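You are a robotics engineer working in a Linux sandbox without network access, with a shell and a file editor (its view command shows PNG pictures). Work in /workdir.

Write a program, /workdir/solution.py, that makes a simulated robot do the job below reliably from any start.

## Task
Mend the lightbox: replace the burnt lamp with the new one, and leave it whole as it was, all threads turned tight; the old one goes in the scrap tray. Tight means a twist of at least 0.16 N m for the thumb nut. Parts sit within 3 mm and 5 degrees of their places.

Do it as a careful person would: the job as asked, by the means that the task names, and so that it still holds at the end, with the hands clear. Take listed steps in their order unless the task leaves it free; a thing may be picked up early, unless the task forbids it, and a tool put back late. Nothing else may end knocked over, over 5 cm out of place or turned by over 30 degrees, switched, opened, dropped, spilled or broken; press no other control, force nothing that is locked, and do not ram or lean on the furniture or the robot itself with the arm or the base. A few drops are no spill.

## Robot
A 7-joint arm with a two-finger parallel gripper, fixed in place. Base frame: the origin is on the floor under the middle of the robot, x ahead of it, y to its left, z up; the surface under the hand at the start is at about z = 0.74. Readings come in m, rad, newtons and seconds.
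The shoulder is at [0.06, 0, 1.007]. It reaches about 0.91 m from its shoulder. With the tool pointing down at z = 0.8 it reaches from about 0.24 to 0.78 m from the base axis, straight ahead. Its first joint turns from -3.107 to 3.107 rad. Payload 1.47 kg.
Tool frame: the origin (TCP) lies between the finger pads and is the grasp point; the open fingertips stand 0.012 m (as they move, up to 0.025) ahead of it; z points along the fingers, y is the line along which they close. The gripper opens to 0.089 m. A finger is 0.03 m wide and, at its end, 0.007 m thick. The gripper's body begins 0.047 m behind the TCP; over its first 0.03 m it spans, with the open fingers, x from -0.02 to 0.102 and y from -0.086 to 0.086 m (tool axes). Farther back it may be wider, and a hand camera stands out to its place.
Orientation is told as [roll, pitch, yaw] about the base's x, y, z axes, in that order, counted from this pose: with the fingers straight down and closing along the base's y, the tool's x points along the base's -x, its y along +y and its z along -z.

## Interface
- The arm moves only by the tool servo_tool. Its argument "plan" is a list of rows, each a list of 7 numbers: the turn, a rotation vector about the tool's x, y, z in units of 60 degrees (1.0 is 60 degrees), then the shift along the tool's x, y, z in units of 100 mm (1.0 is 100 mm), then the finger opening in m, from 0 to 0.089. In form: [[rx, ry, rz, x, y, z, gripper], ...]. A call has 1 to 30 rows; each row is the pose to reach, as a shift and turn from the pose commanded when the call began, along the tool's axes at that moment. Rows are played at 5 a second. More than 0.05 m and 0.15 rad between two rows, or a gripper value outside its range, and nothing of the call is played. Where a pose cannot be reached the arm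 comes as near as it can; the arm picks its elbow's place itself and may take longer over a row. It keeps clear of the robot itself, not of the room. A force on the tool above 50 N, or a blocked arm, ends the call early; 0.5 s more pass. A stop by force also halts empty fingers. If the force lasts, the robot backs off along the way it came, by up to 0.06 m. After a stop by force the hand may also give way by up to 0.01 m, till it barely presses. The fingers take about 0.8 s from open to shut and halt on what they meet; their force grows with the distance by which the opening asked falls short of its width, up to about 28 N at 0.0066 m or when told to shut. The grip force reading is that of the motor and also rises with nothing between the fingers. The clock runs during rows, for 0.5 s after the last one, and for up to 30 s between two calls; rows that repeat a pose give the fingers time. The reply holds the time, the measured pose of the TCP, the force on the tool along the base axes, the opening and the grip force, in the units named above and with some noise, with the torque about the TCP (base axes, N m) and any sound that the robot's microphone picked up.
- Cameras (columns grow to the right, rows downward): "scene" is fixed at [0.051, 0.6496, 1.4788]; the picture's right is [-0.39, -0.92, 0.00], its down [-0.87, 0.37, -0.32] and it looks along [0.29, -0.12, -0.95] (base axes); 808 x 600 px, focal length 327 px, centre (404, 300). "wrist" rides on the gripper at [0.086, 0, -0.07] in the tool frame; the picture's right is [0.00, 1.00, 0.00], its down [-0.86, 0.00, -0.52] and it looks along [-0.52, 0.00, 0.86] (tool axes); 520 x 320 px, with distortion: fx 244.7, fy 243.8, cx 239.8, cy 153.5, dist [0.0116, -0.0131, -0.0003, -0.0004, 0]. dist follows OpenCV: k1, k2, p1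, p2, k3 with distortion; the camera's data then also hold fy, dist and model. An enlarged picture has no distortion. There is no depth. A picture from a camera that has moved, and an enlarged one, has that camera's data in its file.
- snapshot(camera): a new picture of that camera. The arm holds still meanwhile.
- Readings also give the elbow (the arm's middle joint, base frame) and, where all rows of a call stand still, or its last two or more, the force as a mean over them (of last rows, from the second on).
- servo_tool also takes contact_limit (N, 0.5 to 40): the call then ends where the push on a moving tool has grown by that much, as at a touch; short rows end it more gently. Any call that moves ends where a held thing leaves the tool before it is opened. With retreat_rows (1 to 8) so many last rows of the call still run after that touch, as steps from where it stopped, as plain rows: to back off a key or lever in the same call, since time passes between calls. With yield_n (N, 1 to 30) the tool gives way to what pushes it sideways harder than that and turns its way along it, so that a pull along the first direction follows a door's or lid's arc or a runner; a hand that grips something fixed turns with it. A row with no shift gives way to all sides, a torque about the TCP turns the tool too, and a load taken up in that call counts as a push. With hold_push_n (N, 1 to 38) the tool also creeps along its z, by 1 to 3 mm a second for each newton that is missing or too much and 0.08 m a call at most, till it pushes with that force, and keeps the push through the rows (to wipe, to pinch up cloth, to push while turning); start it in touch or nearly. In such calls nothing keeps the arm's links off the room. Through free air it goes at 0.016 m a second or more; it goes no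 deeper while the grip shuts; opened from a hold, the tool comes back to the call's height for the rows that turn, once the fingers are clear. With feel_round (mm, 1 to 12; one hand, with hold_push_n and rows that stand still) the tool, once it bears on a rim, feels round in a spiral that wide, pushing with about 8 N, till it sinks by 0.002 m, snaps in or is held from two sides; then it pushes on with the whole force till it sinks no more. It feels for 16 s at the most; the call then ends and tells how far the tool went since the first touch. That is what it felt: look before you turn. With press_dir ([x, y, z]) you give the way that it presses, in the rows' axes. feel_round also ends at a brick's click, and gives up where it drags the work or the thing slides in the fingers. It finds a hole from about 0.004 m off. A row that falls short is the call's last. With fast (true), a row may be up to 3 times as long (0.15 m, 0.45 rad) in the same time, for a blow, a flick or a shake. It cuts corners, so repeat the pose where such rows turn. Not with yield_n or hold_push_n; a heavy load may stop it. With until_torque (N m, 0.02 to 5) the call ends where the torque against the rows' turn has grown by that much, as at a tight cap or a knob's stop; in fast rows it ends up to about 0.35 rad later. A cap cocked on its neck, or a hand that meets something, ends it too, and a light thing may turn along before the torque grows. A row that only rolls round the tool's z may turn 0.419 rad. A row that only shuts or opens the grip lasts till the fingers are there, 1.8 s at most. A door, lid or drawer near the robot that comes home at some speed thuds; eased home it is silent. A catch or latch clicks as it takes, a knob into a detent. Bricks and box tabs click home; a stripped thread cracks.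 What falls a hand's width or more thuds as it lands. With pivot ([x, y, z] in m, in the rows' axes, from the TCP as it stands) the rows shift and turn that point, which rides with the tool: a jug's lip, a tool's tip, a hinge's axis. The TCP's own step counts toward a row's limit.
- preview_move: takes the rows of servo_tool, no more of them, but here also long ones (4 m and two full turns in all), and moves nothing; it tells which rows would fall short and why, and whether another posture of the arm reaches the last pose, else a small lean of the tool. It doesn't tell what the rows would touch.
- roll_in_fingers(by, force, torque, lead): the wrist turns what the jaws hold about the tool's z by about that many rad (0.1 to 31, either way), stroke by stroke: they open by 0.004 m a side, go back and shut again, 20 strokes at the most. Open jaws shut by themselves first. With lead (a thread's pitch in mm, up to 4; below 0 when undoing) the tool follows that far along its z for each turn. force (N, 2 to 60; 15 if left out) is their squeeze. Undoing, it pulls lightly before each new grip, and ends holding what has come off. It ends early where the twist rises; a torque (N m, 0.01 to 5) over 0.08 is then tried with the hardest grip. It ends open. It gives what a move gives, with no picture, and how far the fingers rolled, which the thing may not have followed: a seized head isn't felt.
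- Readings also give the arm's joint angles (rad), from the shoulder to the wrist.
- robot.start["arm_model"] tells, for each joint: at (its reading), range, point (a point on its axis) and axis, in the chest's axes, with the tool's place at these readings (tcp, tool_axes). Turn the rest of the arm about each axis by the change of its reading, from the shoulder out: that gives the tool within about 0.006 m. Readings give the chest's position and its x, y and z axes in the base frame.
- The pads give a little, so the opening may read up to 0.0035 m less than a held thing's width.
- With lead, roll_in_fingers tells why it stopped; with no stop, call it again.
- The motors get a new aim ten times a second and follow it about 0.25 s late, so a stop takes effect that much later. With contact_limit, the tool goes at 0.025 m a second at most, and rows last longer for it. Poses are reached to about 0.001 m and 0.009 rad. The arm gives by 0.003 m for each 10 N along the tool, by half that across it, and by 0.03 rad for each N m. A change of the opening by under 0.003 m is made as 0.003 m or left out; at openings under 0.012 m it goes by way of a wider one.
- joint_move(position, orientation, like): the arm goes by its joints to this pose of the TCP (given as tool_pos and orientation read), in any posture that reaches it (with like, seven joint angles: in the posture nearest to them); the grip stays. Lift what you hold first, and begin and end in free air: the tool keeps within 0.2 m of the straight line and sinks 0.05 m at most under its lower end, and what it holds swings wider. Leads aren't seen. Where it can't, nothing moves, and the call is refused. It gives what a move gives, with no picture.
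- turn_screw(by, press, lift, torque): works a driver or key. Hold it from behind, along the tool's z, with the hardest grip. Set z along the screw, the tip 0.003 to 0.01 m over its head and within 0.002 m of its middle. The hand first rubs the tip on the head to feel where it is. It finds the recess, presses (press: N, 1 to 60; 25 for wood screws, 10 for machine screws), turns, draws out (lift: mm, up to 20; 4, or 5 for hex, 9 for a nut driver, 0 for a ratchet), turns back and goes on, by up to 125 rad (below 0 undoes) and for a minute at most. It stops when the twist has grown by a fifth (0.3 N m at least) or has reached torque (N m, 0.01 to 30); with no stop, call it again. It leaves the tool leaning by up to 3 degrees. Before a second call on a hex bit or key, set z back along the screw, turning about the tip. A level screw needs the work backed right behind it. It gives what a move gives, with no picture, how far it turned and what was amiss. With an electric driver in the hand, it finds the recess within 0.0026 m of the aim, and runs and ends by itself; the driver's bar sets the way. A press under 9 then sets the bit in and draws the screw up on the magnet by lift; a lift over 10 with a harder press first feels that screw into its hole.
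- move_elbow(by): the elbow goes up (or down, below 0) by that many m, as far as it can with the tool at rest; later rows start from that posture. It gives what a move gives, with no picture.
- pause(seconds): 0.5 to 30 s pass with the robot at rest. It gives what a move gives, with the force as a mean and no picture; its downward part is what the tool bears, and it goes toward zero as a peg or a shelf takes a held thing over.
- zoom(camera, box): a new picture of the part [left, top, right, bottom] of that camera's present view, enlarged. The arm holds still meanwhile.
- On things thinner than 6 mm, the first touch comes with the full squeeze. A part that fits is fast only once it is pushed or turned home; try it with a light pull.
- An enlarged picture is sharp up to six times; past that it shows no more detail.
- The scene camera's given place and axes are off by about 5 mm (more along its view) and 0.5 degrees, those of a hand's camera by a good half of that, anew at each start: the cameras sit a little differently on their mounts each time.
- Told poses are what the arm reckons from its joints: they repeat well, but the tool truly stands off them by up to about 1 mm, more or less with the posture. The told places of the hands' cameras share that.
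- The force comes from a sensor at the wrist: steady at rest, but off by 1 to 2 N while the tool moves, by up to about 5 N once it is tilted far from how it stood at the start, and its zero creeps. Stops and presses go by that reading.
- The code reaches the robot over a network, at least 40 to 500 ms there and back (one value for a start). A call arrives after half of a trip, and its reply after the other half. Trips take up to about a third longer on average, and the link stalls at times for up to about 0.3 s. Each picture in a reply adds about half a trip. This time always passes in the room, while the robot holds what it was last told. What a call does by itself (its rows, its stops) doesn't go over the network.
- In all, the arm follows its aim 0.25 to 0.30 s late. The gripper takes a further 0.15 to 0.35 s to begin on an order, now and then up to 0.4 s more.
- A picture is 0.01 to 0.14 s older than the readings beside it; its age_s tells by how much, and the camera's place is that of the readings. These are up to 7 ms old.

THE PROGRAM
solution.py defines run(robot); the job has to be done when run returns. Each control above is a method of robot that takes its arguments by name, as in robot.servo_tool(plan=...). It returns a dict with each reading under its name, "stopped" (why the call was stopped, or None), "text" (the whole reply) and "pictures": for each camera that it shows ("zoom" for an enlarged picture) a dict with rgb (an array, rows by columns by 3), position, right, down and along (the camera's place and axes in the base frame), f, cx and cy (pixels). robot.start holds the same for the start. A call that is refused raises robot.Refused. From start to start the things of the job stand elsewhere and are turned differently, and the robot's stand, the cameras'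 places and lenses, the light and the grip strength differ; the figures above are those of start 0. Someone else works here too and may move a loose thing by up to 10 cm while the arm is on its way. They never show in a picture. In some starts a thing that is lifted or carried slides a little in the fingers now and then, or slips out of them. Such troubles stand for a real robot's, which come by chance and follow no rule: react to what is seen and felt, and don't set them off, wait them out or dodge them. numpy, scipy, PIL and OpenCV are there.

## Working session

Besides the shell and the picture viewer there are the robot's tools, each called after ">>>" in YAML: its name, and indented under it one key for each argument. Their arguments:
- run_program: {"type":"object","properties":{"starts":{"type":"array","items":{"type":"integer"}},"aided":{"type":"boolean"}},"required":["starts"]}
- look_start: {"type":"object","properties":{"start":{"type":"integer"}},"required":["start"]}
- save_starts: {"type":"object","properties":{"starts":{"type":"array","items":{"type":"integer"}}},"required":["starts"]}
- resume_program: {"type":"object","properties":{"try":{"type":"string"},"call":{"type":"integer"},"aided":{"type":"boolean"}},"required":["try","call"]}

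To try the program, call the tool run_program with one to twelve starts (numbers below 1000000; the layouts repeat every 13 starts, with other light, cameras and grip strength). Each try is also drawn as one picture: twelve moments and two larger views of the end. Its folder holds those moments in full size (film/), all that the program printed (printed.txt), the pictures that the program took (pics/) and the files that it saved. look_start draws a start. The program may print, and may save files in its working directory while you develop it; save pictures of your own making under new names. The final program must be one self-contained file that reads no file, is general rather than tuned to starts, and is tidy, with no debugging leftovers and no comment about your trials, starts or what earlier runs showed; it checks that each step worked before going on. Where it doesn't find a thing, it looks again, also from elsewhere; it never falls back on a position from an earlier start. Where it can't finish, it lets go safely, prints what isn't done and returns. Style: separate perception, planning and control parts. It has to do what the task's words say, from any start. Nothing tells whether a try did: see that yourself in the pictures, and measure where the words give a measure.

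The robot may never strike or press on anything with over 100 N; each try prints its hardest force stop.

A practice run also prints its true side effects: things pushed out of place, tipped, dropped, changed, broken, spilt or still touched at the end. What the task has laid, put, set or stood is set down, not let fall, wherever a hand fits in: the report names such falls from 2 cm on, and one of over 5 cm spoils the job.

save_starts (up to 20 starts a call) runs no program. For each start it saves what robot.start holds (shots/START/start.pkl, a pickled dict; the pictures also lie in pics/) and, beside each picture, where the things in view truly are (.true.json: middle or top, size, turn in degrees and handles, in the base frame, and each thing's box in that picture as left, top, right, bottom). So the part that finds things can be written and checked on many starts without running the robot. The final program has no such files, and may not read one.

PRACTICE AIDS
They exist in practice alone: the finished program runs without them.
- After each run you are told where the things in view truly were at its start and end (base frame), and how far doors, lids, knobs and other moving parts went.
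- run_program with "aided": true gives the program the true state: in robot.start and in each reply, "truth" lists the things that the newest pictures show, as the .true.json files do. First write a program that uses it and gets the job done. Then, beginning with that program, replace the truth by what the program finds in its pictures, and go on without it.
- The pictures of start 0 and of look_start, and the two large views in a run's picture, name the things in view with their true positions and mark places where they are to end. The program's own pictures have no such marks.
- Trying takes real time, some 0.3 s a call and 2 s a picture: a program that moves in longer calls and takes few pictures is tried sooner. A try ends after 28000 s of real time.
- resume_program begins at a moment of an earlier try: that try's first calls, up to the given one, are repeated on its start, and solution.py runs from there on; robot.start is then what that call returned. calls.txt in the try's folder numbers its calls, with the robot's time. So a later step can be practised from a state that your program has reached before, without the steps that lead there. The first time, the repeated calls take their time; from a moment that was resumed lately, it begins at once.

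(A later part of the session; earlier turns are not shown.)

```bash
cd /workdir; ls; wc -l src/*.py; cat src/a_basics.py src/b_models.py
```

```text
dev
pics
runs
shots
solution.py
src
start0
    92 src/a_basics.py
   270 src/b_models.py
   514 src/c_perception.py
   389 src/d_planning.py
   182 src/e_control.py
   608 src/f_job.py
  2055 total
"""Mend the lightbox: open it, swap the burnt lamp for the new one, close it and tighten it.

The file has five parts: the models of the things, perception (pictures to poses), planning
(grasps, paths and free places), control (the arm and its touch) and the job that joins them.
Poses are 4x4 matrices in the base frame; lengths are in metres and angles in radians.
"""
import copy
import functools
import itertools

import cv2
import numpy as np
from scipy.spatial.transform import Rotation

inverse = np.linalg.inv
norm = np.linalg.norm
UP = np.array([0.0, 0.0, 1.0])


def pose(position=(0, 0, 0), turn=(0, 0, 0)):
    """The pose with this position and rotation vector."""
    result = np.eye(4)
    result[:3, :3] = Rotation.from_rotvec(np.array(turn, float)).as_matrix()
    result[:3, 3] = position
    return result


def flat(x=0.0, y=0.0, z=0.0, yaw=0.0):
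    """The pose of a thing that lies level."""
    c, s = np.cos(yaw), np.sin(yaw)
    return np.array([[c, -s, 0, x], [s, c, 0, y], [0, 0, 1, z], [0, 0, 0, 1]], float)


def tool_pose(reading):
    """The tool's pose in one of the robot's readings."""
    result = pose(reading['tool_pos'])
    result[:3, :3] = Rotation.from_euler('xyz', reading['orientation']).as_matrix() @ np.diag([-1, 1, -1])
    return result


def rolled(angle, y=0.0, z=0.0):
    """The turn by this angle about the line along x through (0, y, z)."""
    return pose((0, y, z), (angle, 0, 0)) @ pose((0, -y, -z))


def raised(place, height):
    return flat(z=height) @ place


def at_height(place, z):
    return raised(place, z - place[2, 3])


def levelled(place, z):
    return flat(place[0, 3], place[1, 3], z, yaw_of(place))


def mean_pose(places):
    places = np.array(places)
    return pose(places[:, :3, 3].mean(0), Rotation.from_matrix(places[:, :3, :3]).mean().as_rotvec())


def carried(place, points):
    """Points given in the frame of `place`, expressed in the frame that `place` is given in."""
    return np.asarray(points) @ place[:3, :3].T + place[:3, 3]


def turn_of(place):
    return Rotation.from_matrix(place[:3, :3]).as_rotvec()


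def yaw_of(place):
    return np.arctan2(place[1, 0], place[0, 0])


def tilt_of(place):
    return np.arccos(min(1.0, abs(place[2, 2])))


def apart(first, second):
    """The horizontal distance between two poses."""
    return norm(first[:2, 3] - second[:2, 3])


def wrap(angle):
    return (angle + np.pi) % (2 * np.pi) - np.pi


def ramp(value, start, end):
    return np.clip((value - start) / (end - start), 0.0, 1.0)


# ---------------------------------------------------------------------------------------------
# Models: the shapes of the parts and of the hand
# ---------------------------------------------------------------------------------------------

class Shape:
    """What can be seen of a thing, in a frame whose origin is the middle of its underside.

    edges:  rows of point (3), direction (3), the radius of the rod whose side the edge is (signed,
            else 0) and 1 where the edge shows from straight above.
    blocks: the low and high corners of the solid boxes that hide edges.
    paint:  pairs of a colour's name and the points that have this colour.
    """

    def __init__(self, edges=(), blocks=(), paint=()):
        self.edges = np.reshape(edges, (-1, 8)).astype(float)
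        self.blocks = np.reshape(blocks, (-1, 2, 3)).astype(float)
        self.paint = list(paint)

    def __add__(self, other):
        return Shape(np.vstack([self.edges, other.edges]), np.vstack([self.blocks, other.blocks]),
                     self.paint + other.paint)

    def at(self, x=0.0, z=0.0):
        shift = np.array([x, 0.0, z])
        return Shape(self.edges + np.r_[shift, np.zeros(5)], self.blocks + shift,
                     [(colour, points + shift) for colour, points in self.paint])

    def hidden(self, points, eye):
        """Which of the points a block hides from the eye."""
        if not len(self.blocks):
            return np.zeros(len(points), bool)
        ray = (eye - points)[:, None] + 1e-9
        low = (self.blocks[:, 0] + 2e-4 - points[:, None]) / ray
        high = (self.blocks[:, 1] - 2e-4 - points[:, None]) / ray
        enters, leaves = np.minimum(low, high).max(2), np.maximum(low, high).min(2)
        return ((enters < leaves) & (leaves > 0) & (enters < 1)).any(1)


def edge(start, end, upper=True, radius=0.0):
    start, end = np.array(start, float), np.array(end, float)
    length = norm(end - start)
    count = int(np.clip(length / 0.003, 3, 24))
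    return Shape([[*(start + (end - start) * part), *((end - start) / length), radius, upper]
                  for part in (np.arange(count) + 1) / (count + 1)])


def outline(x, y, z, upper=True):
    corners = [(x, y, z), (-x, y, z), (-x, -y, z), (x, -y, z)]
    return sum((edge(corners[i - 1], corners[i], upper) for i in range(4)), Shape())


def ring(radius, z, count):
    turns = np.linspace(0, 2 * np.pi, count, endpoint=False)
    return Shape([[radius * c, radius * s, z, -s, c, 0, 0, 1]
                  for c, s in zip(np.cos(turns), np.sin(turns))])


def rod(radius, low, high):
    return sum((edge((0, 0, low), (0, 0, high), False, side) for side in (radius, -radius)), Shape())


def block(x, y, low, high):
    return Shape(blocks=[[(-x, -y, low), (x, y, high)]])


def bar(x, y, low, high):
    return block(x, y, low, high) + outline(x, y, high) + outline(x, y, low, False)


def walls(x, y, inner_x, inner_y, low, high):
    """A bar with a rectangular opening through it."""
    blocks = [[(-x, -y, low), (-inner_x, y, high)], [(inner_x, -y, low), (x, y, high)],
              [(-x, -y, low), (x, -inner_y, high)], [(-x, inner_y, low), (x, y, high)]]
    return (Shape(blocks=blocks) + outline(x, y, high) + outline(x, y, low, False)
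            + outline(inner_x, inner_y, high))


def pair(shape, x):
    return shape.at(x) + shape.at(-x)


def lattice(x, y, z, along, across):
    return np.array(list(itertools.product(np.linspace(-x, x, along), np.linspace(-y, y, across), [z])))


def painted(colour, *points):
    return Shape(paint=[(colour, np.vstack(points))])


def all_round(size, colour):
    """The upright edges of a bar of this size and the colour of all its faces."""
    x, y, z = np.divide(size, [2, 2, 1])
    posts = [edge((a, b, 0), (a, b, z), False) for a in (x, -x) for b in (y, -y)]
    return sum(posts, painted(colour, lattice(0.9 * x, y, z / 2, 6, 2),
                              *(lattice(0.9 * x, y - 0.003, height, 6, 2) for height in (0, z))))


STUD_X, STUD_TOP, PIN_TOP = 0.106, 0.056, 0.015
LAMP_SEAT, FACE_SEAT, FRAME_SEAT, NUT_SEAT = 0.004, 0.016, 0.034, 0.044
THREAD_LENGTH, THREAD_PITCH = 0.006, 0.001
TRAY_FLOOR = 0.004

STUD = rod(0.003, FACE_SEAT, STUD_TOP - 0.002) + block(0.002, 0.002, FACE_SEAT, STUD_TOP)
HOUSING = (bar(0.142, 0.032, 0, LAMP_SEAT) + walls(0.120, 0.024, 0.090, 0.021, LAMP_SEAT, FACE_SEAT)
           + outline(0.090, 0.021, LAMP_SEAT, False) + pair(ring(0.0024, LAMP_SEAT, 6), 0.132) + pair(STUD, STUD_X))
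NEW_LAMP = bar(0.075, 0.009, 0, 0.020) + painted('white', lattice(0.068, 0.006, 0.020, 10, 2))
DIODES = painted('yellow', lattice(0.0643, 0, 0.020, 10, 1))
BURNT_LAMP = bar(0.075, 0.009, 0, 0.020) + painted('brown', lattice(0.070, 0.007, 0.020, 10, 2))
FACE = (bar(0.120, 0.026, 0, 0.018) + outline(0.0897, 0.0217, 0.018) + pair(ring(0.0032, 0.018, 8), STUD_X)
        + painted('red', lattice(0.082, 0.0175, 0.018, 12, 2), lattice(0.078, 0, 0.018, 2, 1))
        + painted('white', lattice(0.106, 0.016, 0.018, 2, 2)))
FRAME = (walls(0.122, 0.0278, 0.0882, 0.020, 0, 0.010) + pair(ring(0.0032, 0.010, 8), STUD_X)
         + painted('dark', lattice(0.106, 0.018, 0.010, 2, 2), lattice(0.080, 0.024, 0.010, 6, 2)))
NUT = (ring(0.0121, 0.014, 24) + ring(0.0037, 0.014, 12) + rod(0.013, 0.004, 0.013)
       + block(0.012, 0.005, 0.002, 0.013) + block(0.005, 0.012, 0.002, 0.013) + block(0.009, 0.009, 0.002, 0.013))
TRAY = (Shape(blocks=walls(0.0986, 0.0434, 0.098, 0.0428, 0, 0.025).blocks) + outline(0.0985, 0.0432, 0.025)
        + pair(edge((0, -0.038, TRAY_FLOOR), (0, 0.038, TRAY_FLOOR)), 0.098)
        + painted('blue', lattice(0.090, 0.035, 0.025, 8, 4))
        + painted('other than blue', lattice(0.135, 0.025, 0.025, 2, 3), lattice(0.070, 0.075, 0.025, 4, 2)))

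WIDE_OPEN = 0.089
FINGERS_DOWN = np.diag([1.0, -1.0, -1.0, 1.0])


def tip_depth(gap):
    """How far the fingertips stand ahead of the tool's origin at this opening."""
    return np.interp(gap, [0.026, 0.040, 0.056, 0.070, WIDE_OPEN], [0.0245, 0.0235, 0.0215, 0.0185, 0.012])


def finger_blocks(gap):
    y, z = gap / 2, tip_depth(gap)
    one = np.array([[(-0.015, y, z - 0.055), (0.015, y + 0.007, z)],
                    [(-0.015, y, z - 0.055), (0.015, y + 0.011, z - 0.018)],
                    [(-0.016, y + 0.004, z - 0.070), (0.016, y + 0.022, z - 0.042)]])
    return np.vstack([one, np.sort(one * [1, -1, 1], axis=1)])


def finger_points(gap):
    return np.array([point for low, high in finger_blocks(gap) for point in
                     itertools.product(np.linspace(low[0], high[0], 5), (low[1], high[1]), [high[2]])])


HAND_BODY = np.vstack([lattice(0.061, 0.086, -0.047, 6, 9) + [0.041, 0, 0]]
                      + [lattice(0.050, 0.050, z, 3, 3) for z in (-0.09, -0.13, -0.17, -0.21)])


class Thing:
    """A thing of the job and where it is; its size is its length, width and height as it lies."""

    def __init__(self, name, shape, size, grip=0.0):
        self.name, self.shape, self.size, self.grip = name, shape, np.array(size), grip
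        self.round = size[0] == size[1]
        self.place = None
        self.seated = False

    def footprint(self, margin=0.0, z=0.0):
        x, y = self.size[:2] / 2 + margin
        return lattice(x, y, z, 2 + int(x / 0.015), 2 + int(y / 0.015))

    def distance(self, points):
        """How far the points are from its footprint, seen from above."""
        local = carried(inverse(self.place), points)[..., :2]
        return norm(np.maximum(abs(local) - self.size[:2] / 2, 0), axis=-1)

    def clearance(self, points):
        """How far the points are outside its solid blocks."""
        local = carried(inverse(self.place), points)[:, None]
        return np.maximum(self.shape.blocks[:, 0] - local, local - self.shape.blocks[:, 1]).max(2).min(1)


class Part(Thing):
    """A part of the lightbox.

    grip:    how high above its underside the fingertips are when they hold it.
    shift:   how far off its middle it is held, so that the hand's camera sees one end.
    seat:    its place in the housing's frame.
    entry:   how far it slides down its studs or pins.
    whole:   its shape from all sides.
    sided:   whether its top looks different from its underside and has to be up.
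    quarter: by how many quarter turns about its length it lies off the right way up.
    """

    def __init__(self, name, shape, size, colour, grip, shift, seat, top, marks=Shape(), sided=False):
        super().__init__(name, shape, size, grip)
        self.colour, self.shift, self.seat, self.entry = colour, shift, seat, top - seat[2, 3]
        self.upright_shape, self.upright_size, self.upright_grip = self.shape, self.size, grip
        self.whole, self.sided = shape + marks + all_round(size, colour), sided
        self.quarter = 0

    def lie(self, place, quarter):
        """Takes the face that is this many quarter turns on for its underside; `place` is that of its whole."""
        self.quarter, self.shape, self.grip = quarter % 4, self.upright_shape, self.upright_grip
        self.size = self.upright_size[[0, 2, 1]] if quarter % 2 else self.upright_size
        x, y, z = self.size / [2, 2, 1]
        if self.quarter:
            self.shape = bar(x, y, 0, z) + painted(self.colour, lattice(0.9 * x, y - 0.003, z, 8, 2))
            self.grip = z - 0.0065
        self.place = place @ flat(z=self.upright_size[2] / 2) @ rolled(-quarter * np.pi / 2) @ flat(z=-z / 2)

    def whole_place(self):
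        return (self.place @ flat(z=self.size[2] / 2) @ rolled(self.quarter * np.pi / 2)
                @ flat(z=-self.upright_size[2] / 2))

    def lying_ways(self):
        """The one or two quarters that are nearest to the way it lies, the nearest first."""
        place = self.whole_place()
        turn = np.arctan2(place[2, 1], place[2, 2]) / (np.pi / 2)
        quarters = sorted((int(np.floor(turn)), int(np.floor(turn)) + 1), key=lambda quarter: abs(quarter - turn))
        return [quarter for quarter in quarters if abs(quarter - turn) < 0.8 or quarter == quarters[0]]


class World:
    """What is known about the things, the table and the hand's load."""

    def __init__(self):
        lamp = dict(size=(0.150, 0.018, 0.020), grip=0.009, shift=0.008, seat=flat(z=LAMP_SEAT), top=PIN_TOP)
        self.burnt = Part('burnt lamp', BURNT_LAMP, colour='brown', **lamp)
        self.lamp = Part('new lamp', NEW_LAMP, colour='white', marks=DIODES, sided=True, **lamp)
        self.face = Part('sign face', FACE, (0.240, 0.052, 0.018), 'white', 0.004, 0.014, flat(z=FACE_SEAT),
                         STUD_TOP, sided=True)
        self.frame = Part('face frame', FRAME, (0.244, 0.056, 0.010), 'dark', 0.002, 0.014, flat(z=FRAME_SEAT),
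                          STUD_TOP)
        self.nuts = [Part('thumb nut', NUT, (0.026, 0.026, 0.014), 'white', 0.003, 0.0, flat(x, z=NUT_SEAT),
                          STUD_TOP) for x in (STUD_X, -STUD_X)]
        self.parts = [self.burnt, self.lamp, self.face, self.frame, *self.nuts]
        self.tray = Thing('scrap tray', TRAY, (0.200, 0.090, 0.025))
        self.box = Thing('lightbox', HOUSING, (0.284, 0.064, 0.058))
        self.table = None
        self.level = 0.74
        self.held = None
        self.grasp = None
        for part in self.parts:
            self.set_seated(part, part is not self.lamp)

    def set_seated(self, part, seated):
        part.seated = seated
        self.box.shape = sum((each.shape.at(each.seat[0, 3], each.seat[2, 3])
                              for each in self.parts if each.seated), HOUSING)

    def set_place(self, thing, place):
        thing.place = place
        if thing is self.box:
            for part in self.parts:
                if part.seated:
                    part.place = place @ part.seat

    def is_in_seat(self, part):
        """Whether the part is where it belongs; a nut may be anywhere on its thread."""
        seat = self.box.place @ part.seat
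        if part.round:
            return apart(part.place, seat) < 0.004
        ends = [carried(place, lattice(part.size[0] / 2, 0, 0, 2, 1)) for place in (part.place, seat)]
        return not part.quarter and min(norm(ends[0] - each, axis=1).max() for each in (ends[1], ends[1][::-1])) < 0.003

    def is_in_tray(self, part):
        points = carried(part.place, part.footprint(0.002))
        return self.tray.distance(points).max() == 0 and points[:, 2].max() < self.level + TRAY_FLOOR + 0.006

    def lies_free(self, part):
        """Whether the part lies flat on the table with room for the fingers round it."""
        points = carried(part.place, part.footprint())
        return (abs(points[:, 2] - self.level).max() < 0.004 and tilt_of(part.place) < 0.2
                and all(other.distance(points).min() > 0.008 for other in self.lying(part)))

    def lying(self, but=None):
        """The things that are neither on the lightbox nor in the hand, as far as their places are known."""
        return [thing for thing in (self.box, self.tray, *self.parts)
                if thing.place is not None and not thing.seated and thing not in (self.held, but)]
```

```bash
cd /workdir; cat src/c_perception.py
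```

```text
# ---------------------------------------------------------------------------------------------
# Perception: from pictures to poses
# ---------------------------------------------------------------------------------------------

DIRECTIONS = 8
UNSEEN = 0.35           # what an edge or a colour counts for where it is out of sight


class View:
    """One picture and its camera."""

    def __init__(self, picture, correction, grey=None):
        self.rgb = np.float32(picture['rgb'][..., :3])
        self.told = pose(picture['position'])
        axes = np.column_stack([picture['right'], picture['down'], picture['along']])
        self.told[:3, :3] = Rotation.from_matrix(axes).as_matrix()
        self.camera = self.told @ correction
        self.focal = np.array([picture['f'], picture.get('fy', picture['f'])])
        self.centre = np.array([picture['cx'], picture['cy']])
        self.lens = picture.get('dist', np.zeros(5))
        self.grey = self.usual_grey() if grey is None else grey
        self.open = np.zeros(self.rgb.shape[:2], np.uint8)
        self.open[3:-3, 3:-3] = 1

    def usual_grey(self):
        pixels = self.rgb[::4, ::4].reshape(-1, 3)
        plain = (pixels.max(1) < 1.25 * pixels.min(1)) & (abs(pixels.mean(1) - 120) < 55)
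        return np.median(pixels[plain], 0) if plain.sum() > 50 else np.full(3, 120.0)

    def project(self, points, camera=None):
        local = carried(inverse(self.camera if camera is None else camera), points)
        depth = np.maximum(local[..., 2], 1e-3)
        x, y = np.clip(local[..., 0] / depth, -9, 9), np.clip(local[..., 1] / depth, -9, 9)
        k1, k2, p1, p2, k3 = self.lens
        r2 = np.minimum(x * x + y * y, 2.5)
        gain = 1 + r2 * (k1 + r2 * (k2 + r2 * k3))
        bent = np.stack([x * gain + 2 * p1 * x * y + p2 * (r2 + 2 * x * x),
                         y * gain + 2 * p2 * x * y + p1 * (r2 + 2 * y * y)], -1)
        return bent * self.focal + self.centre

    def cover(self, place, blocks, margin=2):
        """Leaves out the part of the picture that these blocks take up, and `margin` pixels round it."""
        for low, high in blocks:
            corners = carried(place, list(itertools.product(*zip(low, high))))
            hull = cv2.convexHull(np.int32(np.round(self.project(corners))))
            cv2.fillConvexPoly(self.open, hull, 0)
            cv2.polylines(self.open, [hull], True, 0, 2 * margin + 1)

    def read(self, pixels):
        """The colours at a two-dimensional array of pixel places."""
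        return cv2.remap(self.rgb, np.float32(pixels), None, cv2.INTER_LINEAR, borderMode=cv2.BORDER_REPLICATE)

    def cells(self, pixels):
        """The rows and columns that are nearest to these pixel places."""
        cells = np.clip(np.round(pixels[..., ::-1]), 0, np.subtract(self.open.shape, 1)).astype(int)
        return cells[..., 0], cells[..., 1]

    def shows(self, pixels):
        return self.open[self.cells(pixels)] > 0

    def strengths(self):
        return edge_strengths(cv2.GaussianBlur(self.rgb, (0, 0), 0.7))

    def traces(self, points, directions):
        """How clearly edges of the picture run through these points in space, in these directions."""
        pixels = self.project(points)
        way = self.project(points + 1e-3 * directions) - pixels
        bins = np.round(np.arctan2(way[..., 0], way[..., 1]) * DIRECTIONS / np.pi).astype(int) % DIRECTIONS
        return np.where(self.shows(pixels), self.strengths[(bins, *self.cells(pixels))], UNSEEN)

    def likeness(self, rgb, colour):
        """How well these pixel values match the named colour, from 0 to 1, the table being grey."""
        red, green, blue = np.moveaxis(np.log((rgb + 4) / (self.grey + 4)), -1, 0)
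        light = (red + green + blue) / 3
        tint = np.maximum(abs(red - blue), 1.5 * abs(red - green))
        if colour == 'red':
            return ramp(red - green, 0.4, 0.7)
        if colour == 'blue':
            return ramp(blue - red, 0.3, 0.6)
        if colour == 'other than blue':
            return ramp(blue - red, 0.6, 0.3)
        if colour == 'brown':
            return ramp(red - blue, 0.2, 0.45) * ramp(red - green, 0.8, 0.6)
        if colour == 'yellow':
            return ramp(red - blue, 0.12, 0.3)
        if colour == 'white':
            return ramp(light, 0.1, 0.35) * ramp(tint, 0.45, 0.3)
        if colour == 'paper':
            return ramp(light, 0.22, 0.38) * ramp(tint, 0.2, 0.12)
        if colour == 'dark':
            return ramp(light, -0.1, -0.45) * ramp(tint, 0.5, 0.3)
        return ramp(tint, 0.2, 0.1) * ramp(light, -0.9, -0.65) * ramp(light, 0.42, 0.3)


def square(place, reach, cell):
    """A grid of points in the pose's x-y plane; the first index runs along x, the second along y."""
    steps = np.arange(-round(reach / cell), round(reach / cell) + 1) * cell
    x, y = np.meshgrid(steps, steps, indexing='ij')
    return carried(place, np.stack([x, y, np.zeros_like(x)], -1))


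def edge_strengths(rgb, step=1):
    """How clearly the cells of a picture lie on an edge of each direction, counted from its first axis."""
    gx, gy = np.gradient(rgb, axis=(0, 1))
    scale = 3 * (rgb.mean(2) + 30) ** 2
    xx, xy, yy = [cv2.blur((a * b).sum(2) / scale, (3, 3))[::step, ::step] for a, b in ((gx, gx), (gx, gy), (gy, gy))]
    turns = np.float32(np.arange(DIRECTIONS) * np.pi / DIRECTIONS)[:, None, None]
    along = np.maximum(np.cos(turns) ** 2 * xx + np.sin(2 * turns) * xy + np.sin(turns) ** 2 * yy, 0)
    sharp = np.maximum(np.sqrt(np.maximum(xx + yy - along, 0)) - np.sqrt(along), 0)
    return sharp ** 2 / (sharp ** 2 + 0.018 ** 2)


def top_view(views, points, colours):
    """Maps over a level grid, at half its fineness: edges by direction, and the given colours."""
    size = points[::2, ::2].shape[:2]
    maps = {key: np.full(size, 0.25 * 0.01, np.float32) for key in [*range(DIRECTIONS), *colours]}
    count = np.full(size, 0.01, np.float32)
    for view in views:
        pixels = view.project(points)
        seen = np.float32(view.shows(pixels[::2, ::2]))
        if not seen.any():
            continue
        rgb = cv2.GaussianBlur(view.read(pixels), (0, 0), 0.7)
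        for k, strength in enumerate(edge_strengths(rgb, 2)):
            maps[k] += seen * strength
        for colour in colours:
            maps[colour] += seen * view.likeness(rgb[::2, ::2], colour)
        count += seen
    return {key: total / count for key, total in maps.items()}


def candidates(views, shape, around, reach, cell, turns, count):
    """The best matches of the shape among the poses shifted and turned in the plane of `around`."""
    edges = shape.edges[(shape.edges[:, 7] > 0) & ~shape.hidden(shape.edges[:, :3], 10 * UP)]
    edges = edges[::1 + len(edges) // 200]
    lengthwise = abs(edges[:, 3]) > 0.99
    paint = [(colour, spots[~shape.hidden(spots, 10 * UP)]) for colour, spots in shape.paint]
    paint = [(colour, spots) for colour, spots in paint if len(spots)]
    points = np.vstack([edges[:, :3]] + [spots for _, spots in paint])
    colours = [colour for colour, spots in paint for _ in spots]
    share = min(0.5, 1.5 * lengthwise.mean())
    weights = np.concatenate([np.where(lengthwise, share / lengthwise.sum(), (1 - share) / (~lengthwise).sum())]
                             + [np.full(len(spots), 0.7 / len(spots) / len(paint)) for _, spots in paint])
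    heights = np.round(points[:, 2], 4)
    inner, border = round(reach / cell), int(norm(points[:, :2], axis=1).max() / cell) + 2
    maps = {z: top_view(views, square(around @ flat(z=z), (inner + border) * cell, cell / 2), set(colours))
            for z in set(heights)}
    side = 2 * inner + 1
    best, best_turn = np.zeros((side, side), np.float32), np.zeros((side, side))
    for turn in turns:
        starts = border + np.round(carried(flat(yaw=turn), points)[:, :2] / cell).astype(int)
        bins = np.round((np.arctan2(edges[:, 4], edges[:, 3]) + turn) * DIRECTIONS / np.pi).astype(int)
        score = np.zeros_like(best)
        for (i, j), z, key, weight in zip(starts, heights, [*(bins % DIRECTIONS), *colours], weights):
            score += float(weight) * maps[z][key][i:i + side, j:j + side]
        best_turn[score > best] = turn
        best = np.maximum(best, score)
    found = []
    while len(found) < count and best.any():
        i, j = np.unravel_index(best.argmax(), best.shape)
        found.append(around @ flat((i - inner) * cell, (j - inner) * cell, 0, best_turn[i, j]))
        cv2.circle(best, (int(j), int(i)), 3, 0, -1)
    return found


def match_edges(view, shape, place, reach):
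    """Pairs the shape's visible edge points with picture edges up to `reach` pixels beside them.

    Gives the points, the edges' normals in the picture, the pixels found, their strengths and
    which of the edges run lengthwise.
    """
    eye = carried(inverse(place), view.camera[:3, 3])
    points, along, radius = shape.edges[:, :3], shape.edges[:, 3:6], shape.edges[:, 6:7]
    aside = np.cross(along, points - eye)
    points = points + radius * aside / (norm(aside, axis=1, keepdims=True) + 1e-9)
    pixels = view.project(carried(place, points))
    along = view.project(carried(place, points + 1e-3 * along)) - pixels
    along /= norm(along, axis=1, keepdims=True) + 1e-9
    keep = view.shows(pixels) & ~shape.hidden(points, eye)
    points, pixels, along = points[keep], pixels[keep], along[keep]
    normals, lengthwise = along[:, ::-1] * [1, -1], abs(shape.edges[keep, 3]) > 0.99
    if not keep.any():
        return points, normals, pixels, np.zeros(0), lengthwise
    steps = np.arange(-reach - 1, reach + 1.1, 0.5)
    line = pixels[:, None] + steps[:, None] * normals[:, None]
    profile = sum(view.read(line + shift * along[:, None]) for shift in (-1, 0, 1)) / 3
    slope = norm(profile[:, 2:] - profile[:, :-2], axis=2)
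    before, here, after = slope[:, :-2], slope[:, 1:-1], slope[:, 2:]
    strength = here / (profile[:, 2:-2].mean(2) + 30) * (here >= before) * (here > after)
    strength = strength ** 2 / (strength ** 2 + 0.06 ** 2)
    row, peak = np.arange(len(points)), (strength * np.exp(-(steps[2:-2] / reach) ** 2)).argmax(1)
    bend = np.minimum(before - 2 * here + after, -1e-6)[row, peak]
    offset = steps[2:-2][peak] + 0.25 * np.clip((before - after)[row, peak] / bend, -1, 1)
    return points, normals, pixels + offset[:, None] * normals, strength[row, peak], lengthwise


def fit(views, shape, arrange, spreads, reaches=(5, 4, 3, 2, 2, 1.5, 1.5)):
    """The parameters, each about its spread from zero, that lay the shape's edges on the views' edges.

    arrange(parameters, number of the view) gives the poses of the shape and of that view's camera.
    """
    spreads = np.array(spreads, float)
    values = np.zeros(len(spreads))
    for reach in reaches:
        stiffness, pull = np.eye(len(values)), -values
        for number, view in enumerate(views):
            place, view.camera = arrange(values * spreads, number)
            points, normals, pixels, strength, _ = match_edges(view, shape, place, reach)

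            def misses(trial):
                moved, camera = arrange(trial * spreads, number)
                return ((view.project(carried(moved, points), camera) - pixels) * normals).sum(1)

            miss = misses(values)
            slopes = np.column_stack([(misses(values + 0.01 * step) - miss) / 0.01
                                      for step in np.eye(len(values))])
            weights = strength / (1 + (miss / (0.4 * reach)) ** 2) ** 2
            stiffness += slopes.T @ (weights[:, None] * slopes)
            pull -= slopes.T @ (weights * miss)
        values = values + np.linalg.solve(stiffness, pull)
    return values * spreads


def refine(views, shape, place, spreads, **options):
    """The pose near `place` that fits best; spreads are for its x, y, z and its turns about them."""
    cameras = [view.camera for view in views]
    change = fit(views, shape, lambda v, n: (place @ pose(v[:3], v[3:]), cameras[n]), spreads, **options)
    return place @ pose(change[:3], change[3:])


def edge_agreement(views, shape, place):
    """How well the views' edges bear this pose out, from 0 to 1; the shape's ends count for more."""
    sides, ends = [], []
    for view in views:
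        points, _, pixels, strength, lengthwise = match_edges(view, shape, place, 1.5)
        support = strength * ramp(norm(pixels - view.project(carried(place, points)), axis=1), 1.4, 0.7)
        sides.extend(support[lengthwise])
        ends.extend(support[~lengthwise])
    if len(ends) < 4 or len(sides) + len(ends) < 25:
        return 0.0
    return (np.mean(sides + ends) + np.mean(ends)) / 2


def tints(views, shape, place):
    """For each colour of the shape, how well its spots that are in sight have this colour."""
    found = {colour: [] for colour, _ in shape.paint}
    for view in views:
        eye = carried(inverse(place), view.camera[:3, 3])
        for colour, spots in shape.paint:
            pixels = view.project(carried(place, spots))
            pixels = pixels[view.shows(pixels) & ~shape.hidden(spots, eye)]
            if len(pixels):
                found[colour].extend(view.likeness(view.read(pixels[None])[0], colour))
    return list(found.values())


def agreement(views, shape, place):
    """How well the views bear this pose out, from 0 to 1, by the edges and the colours."""
    return edge_agreement(views, shape, place) * ramp(np.mean(sum(tints(views, shape, place), []) or [1]), 0.1, 0.4)


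ON_TABLE = (0.004, 0.004, 0.0005, 0.002, 0.002, 0.04)
UNSURE_HEIGHT = (0.004, 0.004, 0.004, 0.005, 0.005, 0.04)
ASKEW = (0.004, 0.004, 0.004, 0.15, 0.05, 0.04)
HELD_FAST = (0.0007, 0.0007, 0.0005, 0.002, 0.0005, 0.005)
SLID_IN_HAND = (0.0007, 0.0007, 0.002, 0.002, 0.015, 0.005)
NEAR_SEAT = (0.002, 0.002, 0.003, 0.02, 0.02, 0.01)
GOOD_MATCH, FAIR_MATCH = 0.7, 0.5


def score_of(match):
    return match[0]


def best_match(views, shape, guesses, spreads, **options):
    """The agreement and pose of the best fit that starts from one of the guesses."""
    places = [refine(views, shape, guess, spreads, **options) for guess in guesses]
    return max(((agreement(views, shape, place), place) for place in places), key=score_of)


def find_near(view, thing, reach, heights=(0.0,), spreads=ON_TABLE):
    """The agreement and pose of a thing that lies within `reach` of where it was."""
    step = 0.003 / thing.size[0] * 2
    span = np.pi / 2 if reach > 0.03 else 0.1
    turns = [0.0] if thing.round else np.arange(-span, span, step)
    cell = 0.0012 if thing.round else 0.002
    guesses = [guess for height in heights for guess in
               candidates([view], thing.shape, raised(thing.place, height), reach, cell, turns, 4 if reach > 0.03 else 2)]
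    return best_match([view], thing.shape, guesses, spreads)


def find_far(views, thing, around, reach):
    """The agreement and rough pose of a thing anywhere in distant views, each fitted on its own."""
    turns = [0.0] if thing.round else np.arange(0, np.pi, 0.06)
    x, y = thing.size[:2] / 2 + 0.025
    shape = thing.shape + painted('table', lattice(x, 0, 0, 2, 1), lattice(x - 0.025, y, 0, 5, 2))
    guesses = candidates(views, shape, around, reach, 0.002 if thing.round else 0.004, turns, 4)
    return max((best_match([view], thing.shape, guesses, UNSURE_HEIGHT) for view in views),
               key=score_of)


def find_nut(views, nut, reach):
    """The agreement and pose of a nut within `reach` that may lie on top of something."""
    guesses = [guess for height in np.arange(0, 0.06, 0.007)
               for guess in candidates(views, nut.shape, raised(nut.place, height), reach, 0.002, [0.0], 2)]
    return best_match(views, nut.shape, guesses, UNSURE_HEIGHT)


def lines_in_space(views, level):
    """The ends of the straight edges over the table that one view shows and the others bear out."""
    heights, parts = level + np.arange(0, 0.08, 0.0015), np.linspace(0.05, 0.95, 12)[:, None]
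    for view in views:
        found = [cv2.createLineSegmentDetector().detect(np.uint8(view.rgb[..., channel]))[0] for channel in (0, 2)]
        segments = np.vstack([np.zeros((0, 2, 2))] + [each.reshape(-1, 2, 2) for each in found if each is not None])
        for segment in segments[norm(segments[:, 0] - segments[:, 1], axis=1) > 28]:
            if view.shows(segment[0] + parts * (segment[1] - segment[0])).mean() < 0.8:
                continue
            eye, rays = view.camera[:3, 3], np.c_[(segment - view.centre) / view.focal, [1, 1]] @ view.camera[:3, :3].T
            starts, ends = (eye + ray * ((heights - eye[2]) / min(ray[2], -0.1))[:, None] for ray in rays)
            ways = (ends - starts[:, None])[:, :, None]
            lengths = norm(ways, axis=-1, keepdims=True)
            points = starts[:, None, None] + parts * ways
            score = np.mean([other.traces(points, ways / lengths).mean(-1) for other in views if other is not view], 0)
            score = cv2.GaussianBlur(score - 0.1 * abs(ways / lengths)[..., 0, 2], (0, 0), 1)
            for _ in range(3):
                i, j = np.unravel_index(score.argmax(), score.shape)
                if score[i, j] > 0.5:
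                    yield score[i, j], starts[i], ends[j]
                cv2.circle(score, (int(j), int(i)), 5, 0, -1)


def poses_along(views, part, start, end, level):
    """Scores and poses of the whole part with one of its long edges on this line."""
    shape, way = part.whole, (end - start) * np.sign((end - start) @ part.place[:3, 0])
    line = flat(*(start + end) / 2, np.arctan2(way[1], way[0])) @ pose(turn=(0, -np.arcsin(way[2] / norm(way)), 0))
    slack = (part.size[0] - norm(way)) / 2 + 0.006
    shifts = np.arange(-slack, slack, 0.002)[:, None, None] * line[:3, 0]
    lengthwise = abs(shape.edges[:, 3]) > 0.99
    edges = np.vstack([shape.edges[lengthwise][::4], shape.edges[~lengthwise][::3]])
    for (y, z), roll in itertools.product(np.unique(shape.edges[lengthwise, 1:3].round(4), axis=0),
                                          np.arange(-24, 24) * np.pi / 24):
        place = line @ rolled(roll) @ pose((0, -y, -z))
        points = carried(place, edges[:, :3])
        clear = points[:, 2].min() + shifts[:, 0, 2] > level - 0.004
        if not clear.any() or not part.sided and abs(roll) > 1.6:
            continue
        traces = []
        for view in views:
            seen = ~shape.hidden(edges[:, :3], carried(inverse(place), view.camera[:3, 3]))
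            traces.append(view.traces(points[seen] + shifts[clear], edges[seen, 3:6] @ place[:3, :3].T))
        scores = np.hstack(traces).mean(1)
        yield scores.max(), pose(shifts[clear][scores.argmax(), 0]) @ place


def loose_lines(views, part, reach, world):
    """The clearest lines in space near the part's last place that lie on nothing known."""
    lines = []
    for _, start, end in sorted(lines_in_space(views, world.level), key=score_of, reverse=True):
        points = np.linspace(start, end, 5)
        clearances = np.min([points[:, 2] - world.level] + [other.clearance(points) for other in world.lying(part)], 0)
        if (np.median(clearances) > 0.004 and 0.025 < norm(end - start) < part.size[0] + 0.01
                and norm(points[2, :2] - part.place[:2, 3]) < reach + part.size[0] / 2
                and all(norm(np.cross(points - a, (b - a) / norm(b - a)), axis=1).max() > 0.003 for a, b in lines)):
            lines.append((start, end))
    return lines[:12]


def find_astray(views, part, reach, world):
    """The agreement and pose of the whole of a long part within `reach`, however it lies."""
    def fitted(guess):
        place = refine(views, part.whole, guess, ASKEW, reaches=(4, 3, 2, 2, 1.5))
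        colours = np.mean([np.mean(each or [UNSEEN]) for each in tints(views, part.whole, place)])
        return edge_agreement(views, part.whole, place) * (0.6 + 0.4 * colours), place

    guesses = []
    for _, guess in sorted((guess for line in loose_lines(views, part, reach, world)
                            for guess in poses_along(views, part, *line, world.level)), key=score_of, reverse=True):
        if len(guesses) < 12 and all(apart(guess, other) > 0.005 or guess[:3, 2] @ other[:3, 2] < 0.95
                                     for other in guesses):
            guesses.append(guess)
    if not guesses:
        return 0.0, part.place
    _, width, height = part.upright_size
    nudges = [rolled(roll, y, height / 2) for roll in (0.12, -0.12) for y in (width / 2, -width / 2)]
    nudges += [pose(0.003 * sign * axis) for axis in np.eye(3) for sign in (1, -1)]
    faces = [rolled(quarter * np.pi / 2, 0, height / 2) for quarter in (1, 2, 3) if part.sided]
    best = max(map(fitted, guesses), key=score_of)
    for changes in (nudges, faces, nudges):
        best = max([best] + [fitted(best[1] @ change) for change in changes], key=score_of)
    return best


def find_in_hand(view, part, expected):
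    """The agreement and pose of a held part: as expected, unless it has clearly slid down in the fingers."""
    fast = best_match([view], part.shape, [expected], HELD_FAST)
    if fast[0] > GOOD_MATCH + 0.15:
        return fast
    pinch = carried(view.tool, [0, 0, tip_depth(part.size[1]) - 0.005])
    overhang = np.cross(UP, expected[:3, 3] - pinch)
    guesses = [pose(pinch - drop * UP, sag * overhang) @ pose(-pinch) @ expected
               for drop in (0.0, 0.0025, 0.005, 0.008) for sag in ((0,) if part.round else (0, 2, 4))]
    slid = best_match([view], part.shape, guesses, SLID_IN_HAND)
    return slid if slid[0] > max(FAIR_MATCH + 0.1, fast[0] + 0.08) else fast


def calibrate(views, sightings, shape, level):
    """The hand camera's true pose in its told frame, and the place of the thing that all views show.

    The sightings are the thing's poses as each view gives them alone. None where they disagree.
    """
    rows = np.vstack([np.c_[-view.told[:3, :3], np.eye(3)[:, :2]] for view in views])
    seen = np.concatenate([place[:3, 3] - level * UP for place in sightings])
    solution = np.linalg.lstsq(rows, seen, rcond=None)[0]
    if abs(rows @ solution - seen).max() > 0.004:
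        return None
    mount, place = pose(solution[:3]), flat(*solution[3:], level, yaw_of(sightings[0]))

    def arrange(v, number):
        return place @ flat(v[6], v[7], 0, v[8]), views[number].told @ mount @ pose(v[:3], v[3:6])

    found = fit(views, shape, arrange, [0.002] * 3 + [0.005] * 3 + [0.002, 0.002, 0.01], (4, 3, 3, 2, 2, 1.5, 1.5))
    return mount @ pose(found[:3], found[3:6]), arrange(found, 0)[0]


def grey_round(view, place):
    """The table's colour in a view, taken round a thing that lies on it; None if that is out of sight."""
    turns = np.linspace(0, 2 * np.pi, 200)
    pixels = view.project(carried(place, np.c_[0.17 * np.cos(turns), 0.075 * np.sin(turns), 0 * turns]))
    pixels = pixels[view.shows(pixels)]
    return np.median(view.read(pixels[None])[0], 0) if len(pixels) > 100 else None


def disc(radius):
    return cv2.getStructuringElement(cv2.MORPH_ELLIPSE, (2 * radius + 1,) * 2)


class Table:
    """Maps of the table: the distance to anything but bare top, and to the tall standing cards."""
    CELL, REACH = 0.005, 1.2

    def __init__(self, views, level, things):
        self.points = square(flat(z=level), self.REACH, self.CELL)
        bare_votes, votes = np.zeros((2, *self.points.shape[:2]))
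        tall = np.zeros(votes.shape, np.uint8)
        for view in map(copy.deepcopy, views):
            for thing in things:
                x, y, z = thing.size / [2, 2, 1] + 0.008
                view.cover(thing.place, [[(-x, -y, 0), (x, y, z)]])
            pixels = view.project(self.points)
            seen, rgb = view.shows(pixels), cv2.blur(view.read(pixels), (2, 2))
            bare_votes += seen & (view.likeness(rgb, 'table') > 0.3)
            votes += seen
            paper = cv2.morphologyEx(np.uint8(seen & (view.likeness(rgb, 'paper') > 0.5)), cv2.MORPH_OPEN, disc(1))
            for patch in cv2.findContours(paper, cv2.RETR_EXTERNAL, cv2.CHAIN_APPROX_SIMPLE)[0]:
                if cv2.contourArea(patch) * self.CELL ** 2 > 0.006:
                    cv2.fillConvexPoly(tall, cv2.convexHull(patch), 1)
        bare = (votes > 1) & (bare_votes > 0.7 * votes)
        for thing in things:
            bare |= (thing.distance(self.points) < 0.03) & (bare_votes >= 0.7 * votes)
        bare = cv2.morphologyEx(np.uint8(bare), cv2.MORPH_CLOSE, disc(5)) > 0
        self.bare = self.signed_distance(bare & (tall == 0))
        self.tall = self.signed_distance(tall == 0)

    def signed_distance(self, inside):
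        inner, outer = (cv2.distanceTransform(np.uint8(mask), cv2.DIST_L2, 5) for mask in (inside, ~inside))
        return np.clip((inner - outer) * self.CELL, -1, 1)

    def rule_out(self, thing):
        """Notes that the table is not free where this thing would lie."""
        self.bare = np.minimum(self.bare, thing.distance(self.points))

    def at(self, grid, points):
        cells = np.clip(np.round((points[..., :2] + self.REACH) / self.CELL).astype(int), 0, len(grid) - 1)
        return grid[cells[..., 0], cells[..., 1]]


class Eyes:
    """Takes pictures and knows the cameras."""

    def __init__(self, robot):
        self.robot = robot
        self.sample = robot.start['pictures']['wrist']
        self.correction = np.eye(4)
        self.mask_margin = 12
        self.grey = None
        self.mount = inverse(tool_pose(robot.start)) @ View(self.sample, self.correction).told
        self.mounts = [self.mount]

    def correct(self, correction):
        self.correction, self.mask_margin = correction, 2

    def scene(self):
        return View(self.robot.snapshot(camera='scene')['pictures']['scene'], np.eye(4))

    def hand(self, tool, gap):
        """A new view from the hand, with the fingers left out; its `tool` is where the hand was."""
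        view = View(self.robot.snapshot(camera='wrist')['pictures']['wrist'], self.correction, self.grey)
        self.mounts.append(inverse(tool) @ view.told)
        self.mount = mean_pose(self.mounts)
        view.tool = view.told @ inverse(self.mount)
        view.cover(view.tool, finger_blocks(gap), self.mask_margin)
        return view

    def field(self, gap, world):
        """A view in the tool's own frame that tells what the fingers and their load leave in sight."""
        view = View(self.sample, self.correction)
        view.camera = self.mount @ self.correction
        view.cover(np.eye(4), finger_blocks(gap), self.mask_margin)
        if world.held:
            view.cover(world.grasp, world.held.shape.blocks)
        return view
```

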